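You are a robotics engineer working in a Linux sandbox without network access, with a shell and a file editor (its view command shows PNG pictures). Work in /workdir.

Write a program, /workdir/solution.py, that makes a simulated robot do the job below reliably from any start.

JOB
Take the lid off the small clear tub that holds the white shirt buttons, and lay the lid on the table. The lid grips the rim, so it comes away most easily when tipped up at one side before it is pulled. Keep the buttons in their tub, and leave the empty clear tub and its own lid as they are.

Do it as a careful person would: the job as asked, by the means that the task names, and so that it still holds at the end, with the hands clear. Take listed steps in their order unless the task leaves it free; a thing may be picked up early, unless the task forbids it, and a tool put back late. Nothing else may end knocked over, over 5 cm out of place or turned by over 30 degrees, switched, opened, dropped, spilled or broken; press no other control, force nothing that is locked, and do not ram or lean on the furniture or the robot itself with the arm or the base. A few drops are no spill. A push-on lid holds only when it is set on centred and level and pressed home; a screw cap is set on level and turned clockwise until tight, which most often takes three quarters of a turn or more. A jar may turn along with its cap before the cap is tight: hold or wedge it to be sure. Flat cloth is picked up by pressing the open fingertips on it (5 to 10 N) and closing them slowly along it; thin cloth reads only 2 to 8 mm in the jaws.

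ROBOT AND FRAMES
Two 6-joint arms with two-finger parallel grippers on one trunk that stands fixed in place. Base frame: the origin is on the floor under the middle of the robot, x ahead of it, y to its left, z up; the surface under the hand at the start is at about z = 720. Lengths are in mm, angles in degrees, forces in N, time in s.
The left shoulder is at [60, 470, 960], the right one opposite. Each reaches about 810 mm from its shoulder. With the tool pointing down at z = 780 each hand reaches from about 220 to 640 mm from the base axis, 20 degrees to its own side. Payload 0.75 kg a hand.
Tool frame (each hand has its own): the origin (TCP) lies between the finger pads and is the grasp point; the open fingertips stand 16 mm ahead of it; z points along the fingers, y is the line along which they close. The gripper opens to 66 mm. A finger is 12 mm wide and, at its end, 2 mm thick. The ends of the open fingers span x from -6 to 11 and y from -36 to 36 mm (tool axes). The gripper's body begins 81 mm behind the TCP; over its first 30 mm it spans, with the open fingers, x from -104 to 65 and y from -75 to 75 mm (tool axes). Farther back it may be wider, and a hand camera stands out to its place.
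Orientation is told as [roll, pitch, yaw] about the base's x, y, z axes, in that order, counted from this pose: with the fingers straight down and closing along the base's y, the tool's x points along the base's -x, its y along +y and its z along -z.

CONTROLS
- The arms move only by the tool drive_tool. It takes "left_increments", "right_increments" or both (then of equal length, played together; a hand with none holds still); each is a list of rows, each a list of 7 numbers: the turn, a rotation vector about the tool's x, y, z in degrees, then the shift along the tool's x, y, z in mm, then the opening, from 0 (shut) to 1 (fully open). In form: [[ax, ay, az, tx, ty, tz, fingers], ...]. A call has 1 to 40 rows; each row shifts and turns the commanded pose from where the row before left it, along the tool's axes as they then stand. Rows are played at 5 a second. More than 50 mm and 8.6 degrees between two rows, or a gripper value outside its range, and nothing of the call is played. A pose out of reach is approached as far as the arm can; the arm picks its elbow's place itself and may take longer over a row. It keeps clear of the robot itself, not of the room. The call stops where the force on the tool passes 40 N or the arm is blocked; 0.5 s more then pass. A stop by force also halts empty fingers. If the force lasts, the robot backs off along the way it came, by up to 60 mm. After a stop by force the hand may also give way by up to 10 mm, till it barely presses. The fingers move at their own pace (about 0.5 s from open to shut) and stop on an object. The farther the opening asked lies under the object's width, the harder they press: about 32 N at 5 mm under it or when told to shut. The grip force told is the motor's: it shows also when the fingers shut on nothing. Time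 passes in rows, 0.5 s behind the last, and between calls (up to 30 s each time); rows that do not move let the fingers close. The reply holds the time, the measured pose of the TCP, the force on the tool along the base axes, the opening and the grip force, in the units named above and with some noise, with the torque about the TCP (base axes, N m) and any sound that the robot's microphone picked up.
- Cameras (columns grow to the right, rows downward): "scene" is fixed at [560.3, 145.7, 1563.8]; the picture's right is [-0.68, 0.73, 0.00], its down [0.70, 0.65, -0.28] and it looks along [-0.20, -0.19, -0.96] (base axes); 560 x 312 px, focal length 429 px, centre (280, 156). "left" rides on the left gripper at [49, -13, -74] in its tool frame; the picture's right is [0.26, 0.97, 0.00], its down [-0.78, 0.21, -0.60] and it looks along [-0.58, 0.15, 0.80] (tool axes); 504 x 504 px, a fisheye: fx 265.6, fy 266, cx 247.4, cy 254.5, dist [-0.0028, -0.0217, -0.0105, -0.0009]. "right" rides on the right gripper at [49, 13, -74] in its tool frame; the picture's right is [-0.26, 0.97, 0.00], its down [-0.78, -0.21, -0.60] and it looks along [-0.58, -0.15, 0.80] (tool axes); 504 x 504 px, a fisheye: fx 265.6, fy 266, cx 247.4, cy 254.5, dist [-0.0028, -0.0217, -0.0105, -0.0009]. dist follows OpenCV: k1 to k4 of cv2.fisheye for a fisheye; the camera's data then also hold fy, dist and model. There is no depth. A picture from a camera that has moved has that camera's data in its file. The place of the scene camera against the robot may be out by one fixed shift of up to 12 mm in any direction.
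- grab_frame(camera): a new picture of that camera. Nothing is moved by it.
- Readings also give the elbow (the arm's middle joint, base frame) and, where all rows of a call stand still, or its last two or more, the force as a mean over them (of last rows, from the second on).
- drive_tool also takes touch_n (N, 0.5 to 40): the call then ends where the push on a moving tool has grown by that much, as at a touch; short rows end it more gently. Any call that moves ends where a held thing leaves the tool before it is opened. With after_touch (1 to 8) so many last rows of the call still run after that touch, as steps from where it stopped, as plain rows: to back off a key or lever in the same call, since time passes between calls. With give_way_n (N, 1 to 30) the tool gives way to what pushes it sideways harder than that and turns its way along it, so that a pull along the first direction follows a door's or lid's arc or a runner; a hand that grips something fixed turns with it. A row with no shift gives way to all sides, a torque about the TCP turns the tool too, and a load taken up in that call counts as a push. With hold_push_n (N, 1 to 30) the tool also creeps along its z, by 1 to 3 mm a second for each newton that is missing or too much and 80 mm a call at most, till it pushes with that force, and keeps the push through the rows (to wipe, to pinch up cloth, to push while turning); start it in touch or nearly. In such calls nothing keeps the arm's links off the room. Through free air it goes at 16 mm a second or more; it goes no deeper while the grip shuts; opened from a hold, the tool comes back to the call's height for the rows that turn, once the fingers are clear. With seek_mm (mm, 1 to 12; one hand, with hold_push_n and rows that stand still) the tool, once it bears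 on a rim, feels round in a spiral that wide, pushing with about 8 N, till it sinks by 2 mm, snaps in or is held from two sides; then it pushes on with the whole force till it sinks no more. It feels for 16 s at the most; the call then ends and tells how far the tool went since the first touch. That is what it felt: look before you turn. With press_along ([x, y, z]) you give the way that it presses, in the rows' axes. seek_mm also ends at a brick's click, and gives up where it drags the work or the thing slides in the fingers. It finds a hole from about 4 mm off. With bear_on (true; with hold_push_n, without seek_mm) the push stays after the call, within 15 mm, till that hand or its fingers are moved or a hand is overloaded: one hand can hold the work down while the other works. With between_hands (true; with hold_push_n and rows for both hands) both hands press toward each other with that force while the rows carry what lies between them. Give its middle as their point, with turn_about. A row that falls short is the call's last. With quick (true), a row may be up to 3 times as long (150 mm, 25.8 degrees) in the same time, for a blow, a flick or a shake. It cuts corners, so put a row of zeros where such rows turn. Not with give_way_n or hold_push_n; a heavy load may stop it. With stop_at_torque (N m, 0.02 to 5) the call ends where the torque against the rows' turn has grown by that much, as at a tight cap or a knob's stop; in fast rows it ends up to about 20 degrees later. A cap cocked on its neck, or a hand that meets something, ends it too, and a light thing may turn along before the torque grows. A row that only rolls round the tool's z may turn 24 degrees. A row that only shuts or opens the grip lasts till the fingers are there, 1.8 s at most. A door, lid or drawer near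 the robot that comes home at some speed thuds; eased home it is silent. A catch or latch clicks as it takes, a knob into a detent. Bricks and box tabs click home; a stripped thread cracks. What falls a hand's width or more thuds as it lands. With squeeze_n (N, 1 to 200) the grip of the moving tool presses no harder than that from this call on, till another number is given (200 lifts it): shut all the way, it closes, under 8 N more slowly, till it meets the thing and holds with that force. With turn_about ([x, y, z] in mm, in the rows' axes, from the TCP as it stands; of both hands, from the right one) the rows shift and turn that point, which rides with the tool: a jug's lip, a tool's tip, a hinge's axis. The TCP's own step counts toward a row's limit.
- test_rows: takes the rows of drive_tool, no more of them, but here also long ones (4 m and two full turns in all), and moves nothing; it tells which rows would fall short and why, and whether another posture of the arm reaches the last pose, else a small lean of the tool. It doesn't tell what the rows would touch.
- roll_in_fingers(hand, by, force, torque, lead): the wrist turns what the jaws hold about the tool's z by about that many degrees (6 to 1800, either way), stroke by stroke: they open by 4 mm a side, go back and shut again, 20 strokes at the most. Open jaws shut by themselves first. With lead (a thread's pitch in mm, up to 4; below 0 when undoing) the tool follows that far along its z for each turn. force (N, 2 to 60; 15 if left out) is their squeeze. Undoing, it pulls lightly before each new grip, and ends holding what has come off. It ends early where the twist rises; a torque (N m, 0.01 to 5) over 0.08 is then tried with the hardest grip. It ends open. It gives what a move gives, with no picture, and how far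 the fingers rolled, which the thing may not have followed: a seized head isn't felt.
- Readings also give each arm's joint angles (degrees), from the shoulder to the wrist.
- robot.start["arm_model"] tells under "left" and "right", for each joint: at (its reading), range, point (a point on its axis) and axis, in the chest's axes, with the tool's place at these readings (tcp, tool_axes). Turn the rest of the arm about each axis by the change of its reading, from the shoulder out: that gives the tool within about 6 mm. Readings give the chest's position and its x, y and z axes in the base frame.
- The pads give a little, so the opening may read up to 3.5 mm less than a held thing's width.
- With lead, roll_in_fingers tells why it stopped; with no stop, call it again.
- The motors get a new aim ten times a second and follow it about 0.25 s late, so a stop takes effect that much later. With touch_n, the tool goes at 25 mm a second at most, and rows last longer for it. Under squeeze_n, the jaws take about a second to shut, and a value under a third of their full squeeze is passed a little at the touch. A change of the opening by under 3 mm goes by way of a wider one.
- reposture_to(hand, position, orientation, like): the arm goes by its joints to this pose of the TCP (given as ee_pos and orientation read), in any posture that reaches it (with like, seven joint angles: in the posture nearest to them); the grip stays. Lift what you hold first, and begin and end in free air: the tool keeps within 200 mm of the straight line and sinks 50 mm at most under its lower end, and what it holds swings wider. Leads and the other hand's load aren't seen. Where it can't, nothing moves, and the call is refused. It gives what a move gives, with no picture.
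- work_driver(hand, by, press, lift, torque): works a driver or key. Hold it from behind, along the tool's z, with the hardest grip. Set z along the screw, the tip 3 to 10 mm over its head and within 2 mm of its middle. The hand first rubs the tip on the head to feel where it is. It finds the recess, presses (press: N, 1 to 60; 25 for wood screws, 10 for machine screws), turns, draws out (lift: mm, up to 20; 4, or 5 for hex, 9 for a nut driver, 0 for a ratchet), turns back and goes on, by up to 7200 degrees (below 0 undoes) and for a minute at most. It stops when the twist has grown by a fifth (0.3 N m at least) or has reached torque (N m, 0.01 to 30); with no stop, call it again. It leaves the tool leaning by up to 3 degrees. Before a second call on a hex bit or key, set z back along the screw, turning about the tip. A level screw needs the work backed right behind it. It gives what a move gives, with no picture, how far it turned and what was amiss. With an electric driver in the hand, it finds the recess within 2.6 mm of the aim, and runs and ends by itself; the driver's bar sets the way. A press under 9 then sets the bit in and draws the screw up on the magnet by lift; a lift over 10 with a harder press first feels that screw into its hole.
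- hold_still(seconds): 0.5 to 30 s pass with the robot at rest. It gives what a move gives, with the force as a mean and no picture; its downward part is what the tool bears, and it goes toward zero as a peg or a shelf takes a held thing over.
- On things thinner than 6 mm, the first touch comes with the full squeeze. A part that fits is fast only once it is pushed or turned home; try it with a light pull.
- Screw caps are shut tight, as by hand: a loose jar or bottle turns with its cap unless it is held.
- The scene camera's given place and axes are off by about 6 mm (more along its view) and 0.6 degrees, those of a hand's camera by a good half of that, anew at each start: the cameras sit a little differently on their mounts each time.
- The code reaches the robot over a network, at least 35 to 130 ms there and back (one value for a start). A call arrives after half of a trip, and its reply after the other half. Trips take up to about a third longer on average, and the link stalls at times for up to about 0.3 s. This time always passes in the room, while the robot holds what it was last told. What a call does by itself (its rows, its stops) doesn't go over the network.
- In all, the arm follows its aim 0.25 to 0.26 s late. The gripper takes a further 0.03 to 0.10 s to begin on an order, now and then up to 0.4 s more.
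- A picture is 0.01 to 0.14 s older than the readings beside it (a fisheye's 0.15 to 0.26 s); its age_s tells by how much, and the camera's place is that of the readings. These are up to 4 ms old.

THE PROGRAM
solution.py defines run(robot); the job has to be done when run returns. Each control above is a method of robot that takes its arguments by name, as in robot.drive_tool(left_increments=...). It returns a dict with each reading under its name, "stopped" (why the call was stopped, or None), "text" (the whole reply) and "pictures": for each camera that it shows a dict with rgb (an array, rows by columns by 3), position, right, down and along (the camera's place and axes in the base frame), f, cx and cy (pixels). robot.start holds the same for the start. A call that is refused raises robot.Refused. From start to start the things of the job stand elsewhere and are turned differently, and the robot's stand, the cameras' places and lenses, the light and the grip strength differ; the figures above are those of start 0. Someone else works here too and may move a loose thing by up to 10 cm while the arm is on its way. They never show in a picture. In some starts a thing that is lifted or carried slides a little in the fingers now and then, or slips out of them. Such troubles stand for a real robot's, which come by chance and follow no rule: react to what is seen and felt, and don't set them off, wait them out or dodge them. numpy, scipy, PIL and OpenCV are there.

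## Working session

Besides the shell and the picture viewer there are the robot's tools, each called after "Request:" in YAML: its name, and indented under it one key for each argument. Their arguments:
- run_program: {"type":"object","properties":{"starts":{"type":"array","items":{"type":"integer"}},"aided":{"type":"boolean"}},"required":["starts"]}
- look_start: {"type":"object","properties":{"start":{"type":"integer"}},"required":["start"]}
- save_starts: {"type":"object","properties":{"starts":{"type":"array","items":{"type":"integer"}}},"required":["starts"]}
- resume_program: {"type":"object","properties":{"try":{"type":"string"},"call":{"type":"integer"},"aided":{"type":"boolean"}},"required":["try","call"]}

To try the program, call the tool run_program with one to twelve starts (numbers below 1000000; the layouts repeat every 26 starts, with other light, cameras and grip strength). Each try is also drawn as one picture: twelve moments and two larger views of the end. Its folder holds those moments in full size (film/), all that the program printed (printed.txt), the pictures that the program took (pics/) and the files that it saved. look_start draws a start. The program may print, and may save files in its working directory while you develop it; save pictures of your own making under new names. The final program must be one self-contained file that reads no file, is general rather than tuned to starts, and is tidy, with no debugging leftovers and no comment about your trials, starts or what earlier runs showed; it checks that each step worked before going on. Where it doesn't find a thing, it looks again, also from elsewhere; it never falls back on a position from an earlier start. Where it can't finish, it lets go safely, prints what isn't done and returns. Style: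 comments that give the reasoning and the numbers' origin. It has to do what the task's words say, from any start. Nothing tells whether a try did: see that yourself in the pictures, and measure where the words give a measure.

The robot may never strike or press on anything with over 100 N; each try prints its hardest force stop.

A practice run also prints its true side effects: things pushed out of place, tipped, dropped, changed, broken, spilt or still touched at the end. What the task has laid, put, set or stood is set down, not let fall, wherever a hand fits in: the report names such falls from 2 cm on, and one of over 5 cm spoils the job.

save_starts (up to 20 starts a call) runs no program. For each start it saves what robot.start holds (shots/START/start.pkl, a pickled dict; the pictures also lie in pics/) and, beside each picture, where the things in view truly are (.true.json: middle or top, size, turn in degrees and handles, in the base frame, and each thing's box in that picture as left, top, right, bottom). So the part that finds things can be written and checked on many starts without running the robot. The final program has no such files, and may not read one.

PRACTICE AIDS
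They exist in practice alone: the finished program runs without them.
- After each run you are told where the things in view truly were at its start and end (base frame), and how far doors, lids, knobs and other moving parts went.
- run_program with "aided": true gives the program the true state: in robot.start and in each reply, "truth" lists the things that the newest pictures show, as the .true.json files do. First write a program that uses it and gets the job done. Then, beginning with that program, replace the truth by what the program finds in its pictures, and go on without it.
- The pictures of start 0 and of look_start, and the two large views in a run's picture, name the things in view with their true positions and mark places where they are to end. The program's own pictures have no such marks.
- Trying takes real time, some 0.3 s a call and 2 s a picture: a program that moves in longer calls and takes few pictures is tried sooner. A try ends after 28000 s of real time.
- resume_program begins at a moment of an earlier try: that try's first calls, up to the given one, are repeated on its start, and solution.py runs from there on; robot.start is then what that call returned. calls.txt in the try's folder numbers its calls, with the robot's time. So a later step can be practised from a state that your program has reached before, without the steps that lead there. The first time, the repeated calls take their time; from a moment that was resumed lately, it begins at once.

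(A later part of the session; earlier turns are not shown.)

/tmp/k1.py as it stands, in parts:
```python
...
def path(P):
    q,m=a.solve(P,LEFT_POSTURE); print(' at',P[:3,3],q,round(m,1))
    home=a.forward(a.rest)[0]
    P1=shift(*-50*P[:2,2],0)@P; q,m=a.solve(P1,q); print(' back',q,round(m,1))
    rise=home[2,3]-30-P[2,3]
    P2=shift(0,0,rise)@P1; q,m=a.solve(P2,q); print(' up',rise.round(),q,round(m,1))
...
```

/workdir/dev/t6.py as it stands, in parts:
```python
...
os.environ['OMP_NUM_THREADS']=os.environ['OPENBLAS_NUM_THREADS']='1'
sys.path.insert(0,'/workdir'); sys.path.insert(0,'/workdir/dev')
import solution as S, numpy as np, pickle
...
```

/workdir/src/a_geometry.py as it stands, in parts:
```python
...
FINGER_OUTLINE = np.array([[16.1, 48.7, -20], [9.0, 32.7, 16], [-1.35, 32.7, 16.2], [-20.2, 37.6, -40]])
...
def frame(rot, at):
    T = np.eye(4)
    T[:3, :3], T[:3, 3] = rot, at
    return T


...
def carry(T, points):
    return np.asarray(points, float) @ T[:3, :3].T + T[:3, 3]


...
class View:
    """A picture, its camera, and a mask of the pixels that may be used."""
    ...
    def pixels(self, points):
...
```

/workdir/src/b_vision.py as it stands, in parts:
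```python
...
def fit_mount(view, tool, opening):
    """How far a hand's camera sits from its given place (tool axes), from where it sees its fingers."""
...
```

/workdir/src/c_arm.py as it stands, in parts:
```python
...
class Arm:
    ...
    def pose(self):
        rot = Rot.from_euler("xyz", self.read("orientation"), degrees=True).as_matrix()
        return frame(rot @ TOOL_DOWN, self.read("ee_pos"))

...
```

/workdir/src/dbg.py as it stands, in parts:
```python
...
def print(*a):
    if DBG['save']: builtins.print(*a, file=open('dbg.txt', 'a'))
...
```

```bash
cd /workdir && cat src/a_geometry.py src/b_vision.py
```

```text
"""Take the lid off the tub of shirt buttons and lay it on the table.

The button tub stands on the lid of the empty tub, and both are wider than a gripper opens. Pressing
the upper tub down would unseat the lower lid, so the work is shared like this:

1. Find the stack in an overview, then fit its outline in each hand's own camera.
2. Clamp the tub between the fingertips of both hands and lift it just clear of the lower lid.
3. Open the right jaws: one finger keeps the wall, the other tips that end of the lid up till it pops.
4. Set the tub back. The left hand hooks the loose lid, slides under it and pinches its panel.
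5. Lay the lid on free table, look that it lies there and that the tub stands, and withdraw.

Lengths are in mm, angles in degrees and forces in N. Poses are 4 x 4 matrices in the base frame.
"""
import re
from collections import namedtuple

import cv2
import numpy as np
from numpy.linalg import inv, norm
from scipy.ndimage import gaussian_filter1d
from scipy.spatial.transform import Rotation as Rot

# ---------------------------------------------------------------------------------------- geometry

# Both tubs are of one make, measured in close-up pictures. Outlines are rounded rectangles, given
# as (half width, half length, corner radius). A tub's frame lies in the middle of its foot, with y
# along its length; a lid's frame is that of a tub that it would be closing.
LID = (43.0, 58.0, 20.4)
FOOT = (31.8, 46.8, 13.2)
SHOULDER = (37.4, 52.4, 14.8)
LID_LOW, LID_TOP = 34.9, 41.7  # heights of the skirt's lower edge and of the lid's top
SHOULDER_Z, RIM_Z = 32.0, 40.0
TUB_HEIGHT = 42.0  # with its lid
TABLE_Z = 720.0  # from the description of the robot

FULL_OPENING = 66.0
TOOL_DOWN = np.diag([-1.0, 1.0, -1.0])  # the tool's axes at orientation [0, 0, 0]
# Corners of the open +y finger as the hand's camera sees it, and the middle of the fingers' ends,
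# both in the tool frame.
FINGER_OUTLINE = np.array([[16.1, 48.7, -20], [9.0, 32.7, 16], [-1.35, 32.7, 16.2], [-20.2, 37.6, -40]])
TIP = np.array([3.8, 0.0, 16.0])


def unit(v):
    return v / np.maximum(norm(v, axis=-1, keepdims=True), 1e-9)


def frame(rot, at):
    T = np.eye(4)
    T[:3, :3], T[:3, 3] = rot, at
    return T


def shift(x, y, z):
    return frame(np.eye(3), (x, y, z))


def turn(rotvec, about=(0, 0, 0)):
    rot = Rot.from_rotvec(rotvec, degrees=True).as_matrix()
    return frame(rot, about - rot @ np.asarray(about, float))


def flat(x, y, yaw):
    return shift(x, y, 0) @ turn([0, 0, yaw])


def carry(T, points):
    return np.asarray(points, float) @ T[:3, :3].T + T[:3, 3]


def yaw_of(T):
    return np.degrees(np.arctan2(T[1, 0], T[0, 0]))


def angle_between(A, B):
    return np.degrees(Rot.from_matrix(A[:3, :3].T @ B[:3, :3]).magnitude())


def tool_pose(tip, heading, dip, roll=0.0, point=TIP):
    """The pose that puts `point` of the tool at `tip`. The fingers point along `heading` (from x)
    and `dip` below level; at roll 0 they close level."""
    h, d = np.radians([heading, dip])
    z = np.array([np.cos(h) * np.cos(d), np.sin(h) * np.cos(d), -np.sin(d)])
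    y = np.array([-np.sin(h), np.cos(h), 0.0])
    return frame(np.column_stack([np.cross(y, z), y, z]), tip) @ turn([0, 0, roll]) @ inv(shift(*point))


def between(A, B, t):
    """The pose a share t of the way from A to B, with the fingertips on a straight line."""
    rotvec = Rot.from_matrix(A[:3, :3].T @ B[:3, :3]).as_rotvec()
    tip = (1 - t) * carry(A, TIP) + t * carry(B, TIP)
    return frame(A[:3, :3] @ Rot.from_rotvec(t * rotvec).as_matrix(), tip) @ shift(*-TIP)


# ------------------------------------------------------------------------- how the tubs should look

class View:
    """A picture, its camera, and a mask of the pixels that may be used."""

    def __init__(self, picture):
        self.lens = picture
        self.rgb = np.ascontiguousarray(picture["rgb"], dtype=np.float32)
        axes = np.column_stack([picture["right"], picture["down"], picture["along"]])
        self.pose = frame(Rot.from_matrix(axes).as_matrix(), picture["position"])
        self.usable = np.ones(self.rgb.shape[:2], np.float32)
        if picture.get("model") == "fisheye":  # black outside a circle of about 265 px radius
            rows, cols = np.indices(self.usable.shape)
            self.usable[np.hypot(cols - picture["cx"], rows - picture["cy"]) > 262] = 0

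    def pixels(self, points):
        lens = self.lens
        q = carry(inv(self.pose), points)
        if lens.get("model") == "fisheye":
            r = np.hypot(q[..., 0], q[..., 1]) + 1e-9
            angle = np.arctan2(r, q[..., 2])
            scale = angle * (1 + sum(k * angle ** (2 * i + 2) for i, k in enumerate(lens["dist"]))) / r
        else:
            scale = 1 / q[..., 2]
        focal = [lens["f"], lens.get("fy", lens["f"])]
        return q[..., :2] * scale[..., None] * focal + [lens["cx"], lens["cy"]]


def sample(image, pixels):
    places = pixels.reshape(len(pixels), -1, 2).astype(np.float32)
    return cv2.remap(image, places, None, cv2.INTER_LINEAR).reshape(pixels.shape[:-1] + image.shape[2:])


def ring(shape, z, inset=0.0):
    """Points round a rounded rectangle, anticlockwise and about 10 mm apart."""
    a, b, r = shape
    centres = np.array([[1, 1], [-1, 1], [-1, -1], [1, -1], [1, 1]]) * [a - r, b - r]
    points = []
    for k in range(4):
        angles = np.radians(90 * k + np.linspace(0, 90, 5))
        arc = centres[k] + (r - inset) * np.c_[np.cos(angles), np.sin(angles)]
        side = np.linspace(arc[-1], arc[-1] + centres[k + 1] - centres[k], 8 if k % 2 else 5)
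        points += [*arc, *side[1:-1]]
    return np.c_[points, np.full(len(points), z)]


TOP_RING, LOW_RING = ring(LID, LID_TOP), ring(LID, LID_LOW)
FOOT_RING, SHOULDER_RING = ring(FOOT, 0.0), ring(SHOULDER, SHOULDER_Z)
RIM_RING = ring(LID, RIM_Z, inset=3.0)  # the lid overhangs the rim by 3 mm


def links(points):
    return np.stack([points, np.roll(points, -1, 0)], 1)


def facing(low, high, eye):
    """Which panels of the wall between two rings face the eye, and where the wall turns away."""
    low, high = links(low), links(high)
    normal = np.cross(low[:, 1] - low[:, 0], high.mean(1) - low.mean(1))
    near = ((eye - low.mean(1)) * normal).sum(1) > 0
    return near, near != np.roll(near, 1)


def lid_edges(eye):
    """Groups of (segments, weight). Silhouettes show best, and folds between two faces least."""
    near, sides = facing(LOW_RING, TOP_RING, eye)
    above, below = eye[2] > LID_TOP, eye[2] < LID_LOW
    top, low = links(TOP_RING), links(LOW_RING)
    return [(top[near], 0.4 if above else 1.0), (low[near], 0.6 if below else 1.0),
            (top[~near & above], 1.0), (low[~near & below], 0.6),
            (np.stack([LOW_RING[sides], TOP_RING[sides]], 1), 1.5)]


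def tub_edges(eye):
    near, sides = facing(FOOT_RING, SHOULDER_RING, eye)
    low, rise = FOOT_RING[sides], (SHOULDER_RING - FOOT_RING)[sides] / 3
    walls = [(np.stack([low + k * rise, low + (k + 1) * rise], 1), 1.2) for k in range(3)]
    return [(links(FOOT_RING)[near], 0.8), (links(RIM_RING), 1.0)] + walls


PARTS = {"lid": (lid_edges, np.vstack([TOP_RING, LOW_RING])),
         "tub": (tub_edges, np.vstack([FOOT_RING, SHOULDER_RING]))}


def visible_edges(view, things):
    """Segments, their weights and their owners' indices, for things given as (kind, pose) from the
    top down: the milky plastic of each hides the edges of those after it."""
    found, hulls = [], []
    for index, (kind, pose) in enumerate(things):
        edges, corners = PARTS[kind]
        for group, weight in edges(carry(inv(pose), view.pose[:3, 3])):
            for segment, middle in zip(group, view.pixels(carry(pose, group.mean(1)))):
                if all(cv2.pointPolygonTest(hull, tuple(middle), True) < -1 for hull in hulls):
                    found.append((segment, weight, index))
        hulls.append(cv2.convexHull(view.pixels(carry(pose, corners)).astype(np.float32)))
    return map(np.array, zip(*found))


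# ------------------------------------------------------------------- fitting outlines to a picture

STEP_PX = 0.5  # spacing of the samples across an edge
RNG = np.random.default_rng(0)

# A "match" is the share of an outline that lies on edges of the picture, less what chance gives.
# Clear plastic shows only part of its outline, so a right fit scores about 0.3 to 0.5, somewhat
# less in glare, while a stack fitted the wrong way round stays near 0.2.
SURE_MATCH, FAIR_MATCH = 0.28, 0.2


def edge_profiles(view, ends, reach):
    """For segments in the picture: their normals, the slope of the colour across them up to `reach`
    pixels off, and where it is usable. Averaging along a segment lifts faint edges out of the grain."""
    along = ends[:, 1] - ends[:, 0]
    normal = unit(along)[:, ::-1] * [-1, 1]
    offsets = np.arange(-reach, reach + 0.01, STEP_PX)
    places = (ends[:, None, None, 0] + np.linspace(0, 1, 12)[:, None, None] * along[:, None, None]
              + offsets[:, None] * normal[:, None, None])
    slope = gaussian_filter1d(sample(view.rgb, places).mean(1), 0.9 / STEP_PX, axis=1, order=1) / STEP_PX
    return normal, slope, sample(view.usable, places).min(1) > 0.99


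def edge_evidence(slope, usable):
    """Peaks of the slope. They level off above 1.3 grey levels a pixel, about the grain, so that the
    faint edges of the plastic count as much as the strong ones behind it."""
    size = norm(slope, axis=-1) / np.sqrt(3)
    peak = (size >= np.roll(size, 1, 1)) & (size > np.roll(size, -1, 1)) & usable
    return peak * size ** 2 / (size ** 2 + 1.3 ** 2)


def fit_edges(view, outline, x, spread, reach, evidence):
    """Better the parameters x of an outline by up to `reach` pixels; return (match, x).

    outline(x) gives a function from parameters to the segments' pixels, and the segments' weights.
    `spread` is the expected size of each parameter, and 0 holds it fixed."""
    place, weights = outline(x)
    ends = place(x)
    normal, slope, usable = edge_profiles(view, ends, reach + 4)
    if not usable.any():
        return 0.0, x
    weights = weights * np.clip(norm(ends[:, 1] - ends[:, 0], axis=1) / 8, 0, 1)  # short ones are noisy
    marks = evidence(slope, usable)
    rows, middle = np.arange(len(ends)), (marks.shape[1] - 1) / 2
    # Linearised, a change u of the parameters only moves each segment along its profile, so
    # thousands of changes can be scored by looking them up.
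    free = np.flatnonzero(spread)
    basis, offset = np.diag(spread)[free], x[free] / spread[free]
    jac = np.array([((place(x + 0.01 * d) - ends).mean(1) * normal).sum(1) / 0.01 for d in basis])
    effect = (jac * weights) @ jac.T / weights.sum()

    def score(u, blur):
        sigma = blur / STEP_PX
        table = np.minimum(gaussian_filter1d(marks, sigma, axis=1) * sigma * np.sqrt(2 * np.pi), 1)
        table = np.where(usable, table - table[usable].mean(), 0)
        at = np.clip(middle + u @ jac / STEP_PX, 0, 2 * middle - 1e-6)
        k = at.astype(int)
        value = table[rows, k] * (k + 1 - at) + table[rows, k + 1] * (at - k)
        return value @ weights - 0.25 * ((u + offset) ** 2).sum(-1)

    def jitter(px, count):
        """Random changes that move the outline by about px pixels."""
        cov = inv(effect / px ** 2 + np.eye(len(free)) * max(1, 4 / px))
        return RNG.standard_normal((count, len(free))) @ np.linalg.cholesky(cov).T

    # The many parallel edges make false peaks, so a swarm is narrowed down instead of one guess.
    swarm = np.vstack([np.zeros(len(free)), jitter(reach / 4, 2400)])
    for px in np.geomspace(max(reach / 10, 0.6), reach / 40, 12):
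        best = swarm[np.argsort(-score(swarm, np.clip(1.5 * px, 1.0, 2.5)))[:20]]
        swarm = np.vstack([best, np.repeat(best, 30, 0) + jitter(px, 600)])
    values = score(swarm, 1.0)
    seen = max(weights @ usable[:, int(middle)], 0.5 * weights.sum())
    return values.max() / seen, x + swarm[values.argmax()] @ basis


def search_edges(view, outline, spread, count, evidence=edge_evidence):
    """Fit from `count` shifted guesses, coarse to fine, keeping fewer each round; return (match, x)."""
    spread = np.array(spread, float)
    shifts = np.isin(np.arange(len(spread)), (0, 1, 2, 6, 7))  # of the whole and of the upper tub
    guesses = RNG.uniform(-1.7, 1.7, (count, len(spread))) * spread * shifts
    guesses[0] = 0
    for reach, keep in ((24, count // 4 + 2), (12, 3), (8, 2), (5, 1), (3, 1)):
        fits = [fit_edges(view, outline, x, spread, reach, evidence) for x in guesses]
        fits.sort(key=lambda fit: -fit[0])
        guesses = [x for _, x in fits[:keep]]
    return fits[0]


def fit_mount(view, tool, opening):
    """How far a hand's camera sits from its given place (tool axes), from where it sees its fingers."""
    corners = FINGER_OUTLINE - [0, (FULL_OPENING - opening) / 2, 0]
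    segments = np.vstack([links(a + np.linspace(0.12, 0.88, 4)[:, None] * (b - a))[:-1]
                          for finger in (corners, (corners * [1, -1, 1])[::-1])
                          for a, b in zip(finger, finger[1:])])

    def outline(_):
        return (lambda x: view.pixels(carry(tool, segments - x))), np.full(len(segments), 3.0)

    def dark_to_light(slope, usable):
        return edge_evidence(np.maximum(slope, 0) / 5, usable)

    return search_edges(view, outline, [4, 4, 4], 8, dark_to_light)[1]  # the mount's stated error


def mask_fingers(view, tool, opening):
    roots = [[-25, 60, -55], [20, 62, -50]]  # where a finger leaves the picture
    corners = np.vstack([FINGER_OUTLINE, roots]) - [0, (FULL_OPENING - opening) / 2, 0]
    for side in (1, -1):
        points = np.vstack([np.linspace(a, b, 8) for a, b in links(corners * [1, side, 1])])
        polygon = np.round(view.pixels(carry(tool, points))).astype(np.int32)
        cv2.fillPoly(view.usable, [polygon], 0)
        cv2.polylines(view.usable, [polygon], True, 0, 7)


class Stack(namedtuple("Stack", "lower tub lid")):
    """Poses of the empty tub, of the button tub on it, and of the latter's lid (None once it is off)."""

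    def moved(self, motion):
        return Stack(*(motion @ pose for pose in self))

    def things(self):
        things = [("lid", self.lid), ("tub", self.tub), ("lid", self.lower), ("tub", self.lower)]
        return [(kind, pose) for kind, pose in things if pose is not None]


def loose(mm, degrees):
    """The spread of a pose that may be off in every way."""
    return np.array([mm, mm, mm, degrees, degrees, degrees], float)


def sliding(mm, degrees):
    """The spread of a thing that can only slide on what it stands on."""
    return np.array([mm, mm, 0, 0, 0, degrees], float)


def motion_of(x, about):
    return shift(*x[:3]) @ turn(x[3:6], about)


def fit_things(view, things, spread):
    def outline(x):
        segments, weights, owners = visible_edges(view, things(x))

        def place(x):
            T = np.array([pose for _, pose in things(x)])[owners]
            return view.pixels(segments @ T[:, :3, :3].transpose(0, 2, 1) + T[:, None, :3, 3])
        return place, weights
    return search_edges(view, outline, spread, count=int(2 * spread[0]))


def fit_stack(view, stack, whole, tub, lid):
    """Fit the stack, given the spreads of the whole, of the tub on it and of the lid on the tub."""
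    def posed(x):
        error = motion_of(x[:6], stack.tub[:3, 3])
        slide = error @ stack.tub @ motion_of(x[6:12], (0, 0, TUB_HEIGHT / 2)) @ inv(stack.tub)
        return Stack(error @ stack.lower, slide @ stack.tub,
                     None if stack.lid is None else slide @ stack.lid @ motion_of(x[12:], (0, 0, LID_TOP)))
    match, x = fit_things(view, lambda x: posed(x).things(), np.r_[whole, tub, lid])
    dbg_fit(view, stack, (whole, tub, lid), posed(x), match)  # dbg
    return match, posed(x)


def shows_lid(view, lid, spread):
    """Whether there is a lid by itself at about this pose."""
    def things(x):
        return [("lid", lid @ motion_of(x, (0, 0, LID_TOP)))]
    match, x = fit_things(view, things, spread)  # dbg
    dbg_pic(view, things(x)); print("! laid", round(match, 2), x)  # dbg
    return match > SURE_MATCH  # dbg
    return fit_things(view, things, spread)[0] > SURE_MATCH


# ----------------------------------------------------------------------------- searching the table

CELL = 2.0  # mm: about one pixel of the scene camera
YAWS = np.arange(-90, 90, 5)


def grid(xs, ys, z=0.0):
    cells = np.meshgrid(np.arange(*xs, CELL), np.arange(*ys, CELL), [z], indexing="ij")
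    return np.stack(cells, -1)[:, :, 0]


def top_view(view, points):
    """The colours at a grid of points, and which of the points are in the picture."""
    pixels = view.pixels(points)
    seen = cv2.erode(sample(view.usable, pixels), np.ones((3, 3))) > 0.99
    return sample(cv2.GaussianBlur(view.rgb, None, 0.7), pixels), seen


def edge_field(colour, seen):
    """Edges as complex numbers of size 0 to 1. Their angle is doubled, so that it does not matter
    which side is the lighter."""
    gx, gy = np.gradient(colour, axis=(0, 1))
    doubled = ((gx + 1j * gy) ** 2).mean(-1)
    return seen * doubled / (np.abs(doubled) + 2.5 ** 2)  # 2.5 grey levels a cell is just above the grain


def unlike_table(colour, seen):
    """What is darker than a shadow on the white table (under 58 %) or differently coloured."""
    table = np.percentile(colour[seen], 65, axis=0) if seen.any() else 0
    ratio = np.log((colour + 10) / (table + 10))
    return seen & ((ratio.mean(-1) < -0.55) | (np.ptp(ratio, axis=-1) > 0.3))


def beyond_lid(points):
    """How far points lie outside the lid's outline, and the direction of its normal there."""
    a, b, r = LID
    out = np.sign(points[..., :2]) * np.maximum(np.abs(points[..., :2]) - [a - r, b - r], 0)
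    return norm(out, axis=-1) - r, np.arctan2(out[..., 1], out[..., 0])


def correlate(field, template):
    return sum(cv2.filter2D(np.float32(part(field)), -1, part(template), borderType=cv2.BORDER_CONSTANT)
               for part in (np.real, np.imag))


def rim_scores(field):
    """How well each of the lid's four sides lies on edges, by [yaw, side, x, y]."""
    scores = []
    for yaw in YAWS:
        distance, normal = beyond_lid(carry(flat(0, 0, -yaw), grid((-72, 73), (-72, 73))))
        band = np.exp(-0.5 * ((distance + 2) / 2.5) ** 2 + 2j * (normal + np.radians(yaw)))  # skirt and rim
        sides = [band * (np.round(normal / np.pi * 2) % 4 == k) for k in range(4)]
        scores.append([correlate(field, side / np.abs(side).sum()) for side in sides])
    return np.array(scores)


def peaks(scores, points, count, apart):
    """The best (score, pose) of scores by [yaw, x, y], each 40 degrees or `apart` mm from the others."""
    for _ in range(count):
        k, i, j = np.unravel_index(scores.argmax(), scores.shape)
        yield scores[k, i, j], flat(*points[i, j, :2], YAWS[k])
        alike = np.abs((YAWS - YAWS[k] + 90) % 180 - 90) < 40
        scores[alike[:, None, None] & (norm(points - points[i, j], axis=-1) < apart)] = 0


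def find_lids(view, z):
    """Likely poses of a level lid whose frame is at height z, within the arms' reach, the best first.
    Edges within 10 mm of anything dark or coloured do not count, which leaves out the mixed buttons."""
    points = grid((200, 780), (-400, 480), z + LID_TOP)
    colour, seen = top_view(view, points)
    pale = cv2.dilate(unlike_table(colour, seen).astype(np.uint8), np.ones((11, 11))) == 0
    sides = rim_scores(edge_field(colour, seen & pale))
    # All four sides have to show: a lid then scores 0.3 to 0.6, and the table's clutter about 0.2.
    scores = (sides.mean(1) + sides.min(1)) / 2
    return [shift(0, 0, z) @ pose for score, pose in peaks(scores, points, 4, 50) if score > 0.25]


def find_lower(view, upper):
    """Likely poses of the empty tub under a button tub at `upper`."""
    local = grid((-130, 131), (-130, 131))
    eye = carry(inv(upper), view.pose[:3, 3])
    # The upper lid's own edges are left out, and what shows through it counts half.
    distance = beyond_lid(local + (eye - local) * TUB_HEIGHT / eye[2])[0]
    weight = np.select([distance > 4, distance < -16], [1, 0.5])
    scores = rim_scores(weight * edge_field(*top_view(view, carry(upper, local)))).mean(1)
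    for score, yaw in zip(scores, YAWS):
        score *= beyond_lid(carry(flat(0, 0, -yaw), local))[0] < -5  # it must bear the upper tub's middle
    least = 0.7 * scores.max()  # it is half hidden, so close rivals are kept for the hand's camera to judge
    return [upper @ shift(0, 0, -TUB_HEIGHT) @ pose
            for score, pose in peaks(scores, local, 3, 20) if score >= least]


def bare_table(view, middle):
    """Whether the table is bare on a patch the size of the lid, with 7 to 17 mm to spare all round."""
    colour, seen = top_view(view, grid((-150, 150), (-175, 175)) + [*middle, TABLE_Z])
    taken = unlike_table(colour, seen) | ~seen | (np.abs(edge_field(colour, seen)) > 0.8)
    print("! spot", middle, taken[50:-50, 50:-50].mean().round(3))  # dbg
    return taken[50:-50, 50:-50].mean() < 0.04  # the outer 100 mm only serve to tell the table's colour
```

```bash
cd /workdir && for d in runs/03[0-9]_* runs/04[0-9]_*; do [ -f $d/dbg.txt ] && echo $d $(grep mount $d/dbg.txt | tr '\n' ' '); done | grep mount; cat runs/046_start166/pics/009_right.json | head -c 900; echo; ls runs/047_start166/pics | head -20
```

```text
runs/032_start131 mount [ 3.3 3. -4.4] 0.76 mount [ 0.5 -4.3 -2.9] 0.64
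runs/032_start132 mount [-1.3 3. 2.7] 0.75 mount [-0. 0.6 -1.7] 0.61
runs/032_start133 mount [-0.7 0. 1.6] 0.67 mount [-1. 0.2 -2.7] 0.69
runs/032_start134 mount [-3.7 0.8 1.1] 0.68 mount [ 1.5 -3.2 -1.5] 0.52
runs/032_start135 mount [-0.8 -1.2 -1.9] 0.76 mount [-5.4 4.4 2.5] 0.63
runs/032_start136 mount [-2.1 -1.5 -0.2] 0.79 mount [-1.3 0.6 3.6] 0.65
runs/033_start137 mount [-4.3 0.2 3.3] mount [ 0.7 1.7 -5.2]
runs/033_start138 mount [-1.4 1.4 0.5] mount [-1.3 -1.1 3.2]
runs/033_start139 mount [-0.2 0.8 0.1] mount [-2.9 -2.9 -0.4]
runs/033_start140 mount [-4.5 3.5 4.1] mount [-7.1 -1.7 3.8]
runs/033_start141 mount [-0.6 1.1 -3.5] mount [ 0.2 1.6 -1.9]
runs/033_start142 mount [ 0.3 -4.3 -5.1] mount [-0.5 -1.6 0.5]
runs/033_start143 mount [-2.1 -3.1 -3.5] mount [ 2.1 -1.3 -1.4]
runs/033_start144 mount [1.5 1.1 1.5] mount [-0.4 0. -0.9]
runs/033_start145 mount [-2.6 0.6 6. ] mount [3.3 1.9 0.1]
runs/033_start146 mount [ 6.4 -6.6 -8.3] mount [0.3 1.3 2.1]
runs/033_start147 mount [-0.2 0.1 2.4] mount [-0.4 0.7 4.2]
runs/033_start148 mount [-3.5 1.3 1.8] mount [ 4.9 2.6 -4.3]
runs/034_start146 mount [ 6.6 -6.7 -8.4] mount [0.3 1.4 2.3]
runs/034_start149 mount [ 0.6 -4.2 -4.7] mount [-0.1 -1.1 -0.2]
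runs/035_start150 mount [0.3 1.1 2.4] mount [-3.3 -2.1 4.4]
runs/035_start151 mount [ 3.4 5.1 -0.9] mount [ 2.3 0.6 -3.8]
runs/036_start152 mount [-4.6 0.9 7.7] mount [ 8.6 4.3 -6.4]
runs/036_start153 mount [-1.5 5.2 1. ] mount [ 6.1 -0.3 -5.5]
runs/036_start154 mount [-1.9 1.7 1.7] mount [ 2.5 -0.4 2.6]
runs/036_start155 mount [-1. -2.4 -0.9] mount [ 3.8 -0.6 -0.2]
runs/036_start156 mount [2.5 2. 1.9] mount [-1.1 -2.5 0.4]
runs/036_start157 mount [1.5 1.1 3.3] mount [-2. -1.5 3.2]
runs/036_start158 mount [ 3.3 -2.1 -6.2] mount [-3.3 1.2 -1.5]
runs/036_start159 mount [ 2. -0.5 4. ] mount [-0.4 -1.3 1.3]
runs/036_start160 mount [-2.4 2. 5.9] mount [1.1 3.6 4.8]
runs/036_start161 mount [-1.6 -0.3 4.1] mount [-2. 1.6 -1.2]
runs/036_start162 mount [ 2.1 1.1 -0.2] mount [-1.8 -1.9 2.3]
runs/036_start163 mount [ 3. -1.7 -2.6] mount [ 0.9 -0.2 -4.3]
runs/040_start150 mount [0.5 0.3 2.3] mount [-3.9 -1.8 4.5]
runs/040_start151 mount [ 3.6 4.3 -1.3] mount [ 2.4 1.1 -3.9]
runs/040_start152 mount [-4.6 0.9 7.8] mount [ 8.4 4.3 -6.6]
runs/041_start150 mount [0.5 0.3 2.6] mount [-3.5 -1.9 4.5]
runs/041_start151 mount [ 3.6 4.3 -0.9] mount [ 2.5 1.1 -3.8]
runs/041_start152 mount [-4.6 0.8 7.8] mount [ 8.4 4.3 -6.3]
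runs/042_start130 mount [-3.7 -2.1 1.7] mount [-2. -1. 1.]
runs/042_start151 mount [ 3.5 4.2 -1.3] mount [ 2.6 1.1 -4. ]
runs/042_start153 mount [-1.7 4.8 1.1] mount [ 6. 0.3 -5.5]
runs/042_start160 mount [-2.3 2.2 5.8] mount [1.1 3.6 4.7]
runs/043_start130 mount [-3.6 -2.3 1.5] mount [-3.1 -0.8 3.4]
runs/043_start151 mount [ 3.5 4.3 -1.2] mount [ 2.5 1.1 -4. ]
runs/043_start153 mount [-1.5 5.2 1.2] mount [ 6.1 0.4 -5.8]
runs/043_start160 mount [-2.1 1.8 5.9] mount [1. 3.4 4.6]
runs/046_start164 mount [-3. 1.3 3.8] mount [-1.4 3.6 3.8]
runs/046_start165 mount [-2. -3.4 6.2] mount [-1. 0. -3.8]
runs/046_start166 mount [ 0.7 1.8 -0.3] mount [-1.6 -2.3 6.4]
runs/046_start167 mount [-2.3 1.1 5.5] mount [-2.5 0.8 6.2]
runs/046_start168 mount [-2.2 -1.2 -0.8] mount [-2.8 0.3 6.8]
runs/046_start169 mount [ 0.5 -3.4 -2.8] mount [-0.4 -3.4 2.5]
runs/046_start170 mount [-2.6 1.9 -0.2] mount [-2.2 -0.3 1.6]
runs/046_start171 mount [-3.7 1.2 5. ] mount [-3.4 0. 1.1]
runs/046_start172 mount [0.1 0.7 0.9] mount [ 5.4 -3.5 5.1]
runs/046_start173 mount [-0.5 -2.7 -0.1] mount [-0.5 -0.9 3.5]
runs/046_start174 mount [-4.7 0.2 4.3] mount [-4.5 1. -2.5]
runs/046_start175 mount [ 4. 1.8 -2.9] mount [-1.5 -1.9 3.3]
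runs/047_start166 mount [ 0.8 1.7 -0.4] mount [ 3.2 -0.5 -8.2]
{"position": [427.1, -132.5, 897.8], "right": [-0.4287, -0.0631, -0.9013], "down": [-0.8893, 0.2055, 0.4086], "along": [0.1594, 0.9766, -0.1442], "f": 265.6, "cx": 247.4, "cy": 254.5, "fy": 266.0, "dist": [-0.0028, -0.0217, -0.0105, -0.0009], "model": "fisheye", "age_s": 0.204}
000_left.json
000_left.png
000_right.json
000_right.png
000_scene.json
000_scene.png
001_scene.json
001_scene.png
004_left.json
004_left.png
007_left.json
007_left.png
009_right.json
009_right.png
012_right.json
012_right.png
014_left.json
014_left.png
018_right.json
018_right.png
```

```bash
cd /workdir && cat > dev/mo.py <<'EOF'
import sys,json,glob,pickle
sys.path.insert(0,'/workdir')
import numpy as np, cv2
src=''.join(l for f in ('a_geometry','b_vision') for l in open(f'/workdir/src/{f}.py') if not l.rstrip().endswith('# dbg'))
exec(src)
NOM={'left':([49,-13,-74],[0.26,0.97,0],[-0.78,0.21,-0.60],[-0.58,0.15,0.80]),'right':([49,13,-74],[-0.26,0.97,0],[-0.78,-0.21,-0.60],[-0.58,-0.15,0.80])}
def load(png):
    p=json.load(open(png[:-4]+'.json')); p['rgb']=cv2.imread(png)[...,::-1]
    v=View(p); n=NOM['left' if 'left' in png else 'right']
    tool=v.pose@inv(frame(Rot.from_matrix(np.column_stack(n[1:])).as_matrix(),n[0]))
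    return v,tool
def draw(v,tool,xs,opening=66,S=2):
    im=cv2.resize(v.rgb[...,::-1].astype(np.uint8),None,fx=S,fy=S,interpolation=cv2.INTER_CUBIC)
    c=FINGER_OUTLINE-[0,(66-opening)/2,0]
    for x,col in zip(xs,[(0,0,255),(0,255,0),(255,0,0)]):
        for s in (1,-1):
            pts=np.vstack([np.linspace(a,b,10) for a,b in zip(c,c[1:])])*[1,s,1]
            for p in v.pixels(carry(tool,pts-x)): cv2.circle(im,tuple(np.round((p+.5)*S-.5).astype(int).tolist()),2,col,-1)
    return im
if __name__=='__main__':
    v,t=load('/workdir/runs/046_start166/pics/009_right.png')
    cv2.imwrite('/workdir/pics/a.png',draw(v,t,[[-1.6,-2.3,6.4],[3.2,-.5,-8.2]]))
    np.set_printoptions(precision=1,suppress=True)
    for f in ('046_start166/pics/000_right','046_start166/pics/009_right','046_start166/pics/012_right','047_start166/pics/009_right'):
        v,t=load(f'/workdir/runs/{f}.png')
        print(f,*[fit_mount(v,t,66) for _ in range(6)])
EOF
python3 dev/mo.py
```

```text
046_start166/pics/000_right [ 0.8  0.4 -1. ] [ 0.7  0.3 -0.8] [ 0.6  0.2 -0.9] [ 0.6  0.2 -0.6] [ 0.5  0.2 -0.7] [ 0.6  0.2 -0.4]
046_start166/pics/009_right [ 2.4 -0.5 -6.3] [ 2.4 -0.5 -6.7] [ 2.4 -0.4 -6.3] [ 2.5 -0.5 -6.5] [ 2.5 -0.4 -6.5] [ 2.6 -0.5 -6.8]
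046_start166/pics/012_right [ 0.4  0.4 -1.4] [ 0.4  0.4 -1.5] [ 0.3  0.4 -1.3] [ 0.4  0.3 -1.4] [ 0.5  0.4 -1.5] [ 0.4  0.3 -1.3]
047_start166/pics/009_right [ 2.4 -0.5 -6.2] [ 2.4 -0.5 -6.4] [ 2.5 -0.5 -6.6] [ 2.7 -0.5 -7.1] [ 2.5 -0.5 -6.6] [ 2.5 -0.4 -6.5]
```

View /workdir/pics/a.png

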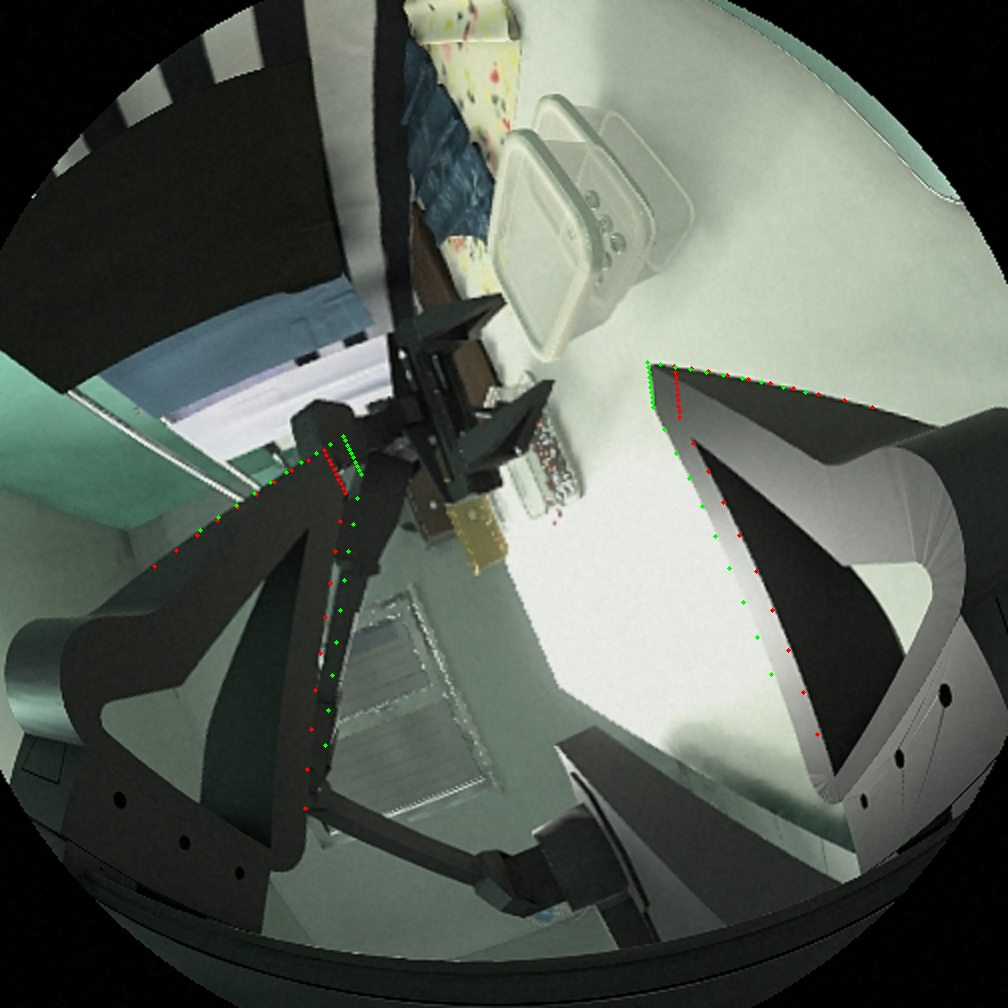

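```bash
cd /workdir && cat > dev/mo2.py <<'EOF'
import sys; sys.path.insert(0,'/workdir/dev')
import mo,glob,numpy as np,os
from multiprocessing import Pool
src=mo.src.replace("8, dark_to_light)[1]","8, dark_to_light)")
exec(src,mo.__dict__)
def one(d):
    out=[d.split('/')[-1]]
    for h in ('left','right'):
        fs=sorted(glob.glob(f'{d}/pics/*_{h}.png'))[:3]
        for f in fs:
            v,t=mo.load(f); q,x=mo.fit_mount(v,t,66)
            out.append('%.2f[%5.1f %5.1f %5.1f]'%(q,*x))
        out.append('|')
    return ' '.join(out)
ds=sum((sorted(glob.glob('/workdir/runs/'+g)) for g in ('032_*','033_*','036_*','046_*')),[])
with Pool(os.cpu_count()) as p:
    for l in p.map(one,ds): print(l)
EOF
OMP_NUM_THREADS=1 OPENBLAS_NUM_THREADS=1 python3 dev/mo2.py
```

```text
032_start131 0.78[  3.2   2.8  -3.8] 0.78[  3.0   2.8  -3.8] 0.69[  3.1   2.8  -4.1] | 0.75[ -0.1  -4.1  -2.7] 0.71[ -0.1  -4.2  -2.7] 0.65[ -0.1  -4.2  -2.8] |
032_start132 0.72[ -1.5   2.4   3.7] 0.75[ -1.5   2.5   3.3] 0.73[ -1.6   2.5   3.4] | 0.76[ -0.6   1.2  -1.3] 0.58[ -0.7   1.2  -1.0] 0.58[ -0.5   1.1  -1.2] |
032_start133 0.70[ -0.9  -0.2   1.8] 0.71[ -0.9  -0.2   1.9] 0.70[ -0.8  -0.2   1.7] | 0.79[ -2.4  -0.0  -2.3] 0.79[ -2.4   0.0  -2.4] 0.63[ -2.3  -0.0  -2.5] |
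032_start134 0.72[ -4.0   1.8   1.8] 0.74[ -3.9   1.8   1.6] 0.67[ -3.9   1.7   1.5] | 0.78[  1.1  -3.1  -0.5] 0.53[  1.1  -3.0  -0.4] 0.65[  1.2  -3.0  -0.5] |
032_start135 0.71[ -1.3  -0.5  -1.8] 0.78[ -1.4  -0.6  -1.3] 0.76[ -1.4  -0.5  -1.4] | 0.73[ -5.6   4.5   2.7] 0.61[ -5.6   4.5   2.9] 0.55[ -5.5   4.4   2.7] |
032_start136 0.71[ -2.0  -0.0   0.0] 0.74[ -2.0  -0.2   0.2] 0.73[ -2.1  -0.1   0.2] | 0.79[ -1.5   0.6   4.6] 0.67[ -1.5   0.6   4.7] 0.59[ -1.5   0.5   4.7] |
033_start137 0.60[ -4.6   0.8   3.4] 0.59[ -4.7   0.8   3.5] 0.60[ -4.6   0.7   3.4] | 0.70[ -0.3   2.0  -1.9] 0.53[  0.9   1.7  -4.9] 0.56[ -0.3   2.0  -1.9] |
033_start138 0.70[ -1.9   1.9   1.2] 0.76[ -2.0   2.0   1.4] 0.72[ -2.1   1.9   1.5] | 0.79[ -1.8  -0.7   4.7] 0.47[ -2.0  -0.6   5.3] 0.56[ -1.8  -0.7   4.8] |
033_start139 0.69[  0.1   0.7   0.3] 0.74[  0.1   0.7   0.2] 0.63[ -0.0   0.7   0.2] | 0.77[ -3.4  -2.8  -0.4] 0.61[ -3.6  -2.8   0.1] 0.63[ -3.5  -2.9  -0.3] |
033_start140 0.70[ -4.8   4.3   4.6] 0.70[ -4.8   4.3   4.5] 0.69[ -4.8   4.3   4.6] | 0.75[ -7.0  -1.1   4.7] 0.60[ -7.0  -1.1   4.6] 0.54[ -7.1  -1.2   4.7] |
033_start141 0.70[ -1.2   0.8  -3.1] 0.73[ -1.2   0.8  -3.2] 0.67[ -1.2   0.7  -3.2] | 0.61[ -0.2   1.9  -2.0] 0.54[ -0.2   1.8  -1.9] 0.47[  0.0   1.8  -1.6] |
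033_start142 0.70[ -0.6  -3.9  -4.5] 0.78[ -0.6  -3.8  -4.6] 0.73[ -0.6  -3.9  -4.7] | 0.73[ -0.5  -1.4   0.5] 0.68[ -0.6  -1.4   0.8] 0.56[ -0.4  -1.5   0.7] |
033_start143 0.73[ -2.0  -3.3  -3.6] 0.74[ -1.9  -3.3  -3.6] 0.72[ -1.9  -3.4  -3.7] | 0.72[  1.4  -0.8  -0.7] 0.59[  1.3  -0.8  -1.0] 0.65[  1.3  -0.8  -0.6] |
033_start144 0.71[  2.0   1.4   1.6] 0.75[  2.0   1.4   1.8] 0.66[  2.0   1.4   1.7] | 0.61[ -0.9   0.2   0.8] 0.43[ -0.6   0.2   0.1] 0.51[ -1.1   0.3   1.0] |
033_start145 0.58[ -2.5   1.4   6.2] 0.65[ -2.5   1.4   6.0] 0.64[ -2.6   1.4   6.0] | 0.76[  3.1   2.0   0.8] 0.69[  3.1   2.0   0.7] 0.63[  3.1   2.0   0.8] |
033_start146 0.70[  4.3  -5.8  -4.4] 0.67[  4.4  -5.9  -4.5] 0.63[  4.3  -5.9  -4.7] | 0.79[ -0.1   1.3   3.0] 0.69[  0.0   1.2   2.8] 0.68[ -0.0   1.3   2.9] |
033_start147 0.64[ -1.1   0.1   2.1] 0.71[ -1.2   0.0   2.4] 0.58[ -1.2  -0.0   2.4] | 0.76[ -0.5   1.0   4.0] 0.76[ -0.4   1.0   4.1] 0.59[ -0.4   1.0   4.1] |
033_start148 0.65[ -3.3   1.0   1.6] 0.69[ -3.4   0.9   1.8] 0.69[ -3.5   0.9   2.1] | 0.74[  4.4   3.0  -4.0] 0.71[  4.4   2.9  -3.7] 0.65[  4.4   3.0  -4.0] |
036_start152 0.72[ -4.6   0.6   7.9] 0.76[ -4.6   0.6   8.0] 0.64[ -4.6   0.5   7.9] | 0.73[  5.9   3.8  -3.1] 0.66[  6.0   3.8  -3.2] 0.65[  5.9   3.8  -3.1] |
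036_start153 0.66[ -1.0   5.4   1.2] 0.76[ -1.0   5.4   1.4] 0.68[ -1.0   5.4   1.2] | 0.77[  5.3   0.1  -5.2] 0.72[  5.2   0.1  -5.0] 0.63[  5.3   0.1  -5.1] |
036_start154 0.70[ -1.8   1.5   2.0] 0.71[ -1.9   1.4   1.9] 0.68[ -1.9   1.4   1.9] | 0.78[  1.9  -0.2   2.4] 0.73[  1.8  -0.2   2.5] 0.67[  1.9  -0.2   2.3] |
036_start155 0.73[ -1.1  -2.1  -0.9] 0.79[ -1.0  -2.1  -1.1] 0.76[ -1.0  -2.1  -1.1] | 0.75[  3.5  -0.7   0.5] 0.67[  3.5  -0.7   0.3] 0.66[  3.6  -0.7   0.2] |
036_start156 0.64[  1.4   2.0   1.8] 0.71[  1.4   1.9   1.9] 0.65[  1.4   1.9   2.0] | 0.73[ -2.3  -1.9   3.5] 0.48[ -1.5  -2.3   1.2] 0.59[ -2.4  -1.9   3.8] |
036_start157 0.64[  1.2   0.4   3.4] 0.71[  1.2   0.4   3.4] 0.62[  1.3   0.4   3.4] | 0.76[ -2.2  -1.2   3.1] 0.66[ -2.2  -1.3   3.3] 0.55[ -2.2  -1.2   3.0] |
036_start158 0.66[  2.7  -1.4  -5.3] 0.72[  2.5  -1.4  -5.0] 0.64[  2.6  -1.4  -5.1] | 0.77[ -3.4   1.2  -1.2] 0.65[ -3.4   1.3  -1.3] 0.61[ -3.4   1.2  -1.1] |
036_start159 0.64[  1.1   0.2   4.2] 0.72[  1.0   0.2   4.5] 0.65[  1.1   0.2   4.4] | 0.78[ -0.8  -1.0   1.5] 0.74[ -0.7  -1.0   1.4] 0.70[ -0.7  -1.0   1.4] |
036_start160 0.67[ -2.6   1.5   6.4] 0.72[ -2.6   1.4   6.6] 0.66[ -2.6   1.5   6.4] | 0.72[  0.9   3.8   4.3] 0.65[  0.8   3.7   4.6] 0.57[  0.8   3.8   4.5] |
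036_start161 0.69[ -1.5   1.2   5.0] 0.74[ -1.6   1.2   4.9] 0.68[ -1.6   1.2   4.9] | 0.76[ -1.8   1.7  -0.4] 0.62[ -1.8   1.8  -0.5] 0.61[ -1.8   1.6  -0.5] |
036_start162 0.75[  1.8   2.1   0.0] 0.77[  1.8   2.1   0.1] 0.68[  1.8   2.0   0.1] | 0.58[ -2.2  -2.0   2.2] 0.49[ -2.3  -2.0   2.5] 0.47[ -1.5  -2.2   1.8] |
036_start163 0.79[  3.4  -1.8  -1.8] 0.78[  3.4  -1.8  -1.8] 0.76[  3.4  -1.8  -1.8] | 0.79[ -1.6   1.1   1.9] 0.57[ -1.6   1.1   1.9] 0.63[ -1.7   1.0   1.8] |
046_start164 0.69[ -2.7   1.5   3.9] 0.73[ -2.7   1.5   4.0] 0.66[ -2.8   1.5   3.9] | 0.75[ -1.7   4.0   4.0] 0.70[ -1.7   4.0   4.1] 0.58[ -1.7   4.0   4.0] |
046_start165 0.69[ -2.8  -2.8   6.7] 0.75[ -2.8  -2.7   6.6] 0.60[ -2.9  -2.7   6.6] | 0.76[ -1.0   0.6  -2.5] 0.62[ -1.0   0.7  -2.8] 0.61[ -1.1   0.7  -2.5] |
046_start166 0.71[  0.6   2.8  -0.4] 0.76[  0.5   2.8  -0.4] 0.66[  0.5   2.8  -0.4] | 0.51[  0.7   0.3  -0.9] 0.44[  2.4  -0.4  -6.3] 0.47[  0.3   0.4  -1.3] |
046_start167 0.73[ -2.0   0.8   5.5] 0.75[ -2.0   0.7   5.4] 0.69[ -2.0   0.8   5.5] | 0.80[ -2.9   0.9   6.3] 0.69[ -3.0   0.9   6.3] 0.54[ -3.0   0.9   6.4] |
046_start168 0.71[ -3.1  -1.0   0.2] 0.74[ -3.1  -1.0   0.3] 0.72[ -3.2  -1.0   0.5] | 0.78[ -2.9   0.7   6.7] 0.74[ -2.9   0.7   6.8] 0.61[ -2.9   0.7   6.8] |
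046_start169 0.74[  0.7  -3.0  -2.8] 0.75[  0.6  -3.1  -2.9] 0.74[  0.6  -3.1  -2.8] | 0.72[ -1.1  -3.6   3.0] 0.62[ -1.0  -3.6   2.7] 0.60[ -1.2  -3.6   3.2] |
046_start170 0.69[ -3.2   2.5   0.1] 0.75[ -3.3   2.5   0.2] 0.73[ -3.3   2.5  -0.1] | 0.75[ -2.3  -0.0   2.2] 0.56[ -2.3   0.0   1.9] 0.59[ -2.3  -0.0   2.2] |
046_start171 0.69[ -3.6   1.3   5.0] 0.74[ -3.6   1.3   5.0] 0.69[ -3.6   1.3   4.9] | 0.72[ -4.0  -0.0   1.5] 0.67[ -4.0  -0.0   1.5] 0.59[ -4.1   0.0   1.3] |
046_start172 0.74[ -0.4   0.6   1.7] 0.73[ -0.5   0.7   1.7] 0.68[ -0.5   0.7   1.5] | 0.71[  5.7  -3.5   5.0] 0.54[  5.6  -3.4   5.2] 0.66[  5.7  -3.5   4.8] |
046_start173 0.68[ -1.3  -2.9   1.0] 0.70[ -1.4  -3.0   0.8] 0.61[ -1.2  -3.0   0.7] | 0.71[ -0.7  -0.7   3.3] 0.71[ -0.7  -0.8   3.4] 0.63[ -0.4  -0.8   3.2] |
046_start174 0.67[ -5.4   0.3   5.1] 0.68[ -5.4   0.3   5.0] 0.66[ -5.4   0.3   5.0] | 0.76[ -3.9   1.2  -2.3] 0.72[ -3.9   1.2  -2.3] 0.61[ -3.9   1.2  -2.5] |
046_start175 0.74[  3.4   1.0  -2.6] 0.78[  3.5   1.0  -2.6] 0.72[  3.5   1.1  -2.6] | 0.76[ -2.0  -1.2   3.0] 0.68[ -2.0  -1.2   3.2] 0.62[ -2.1  -1.2   3.2] |
```

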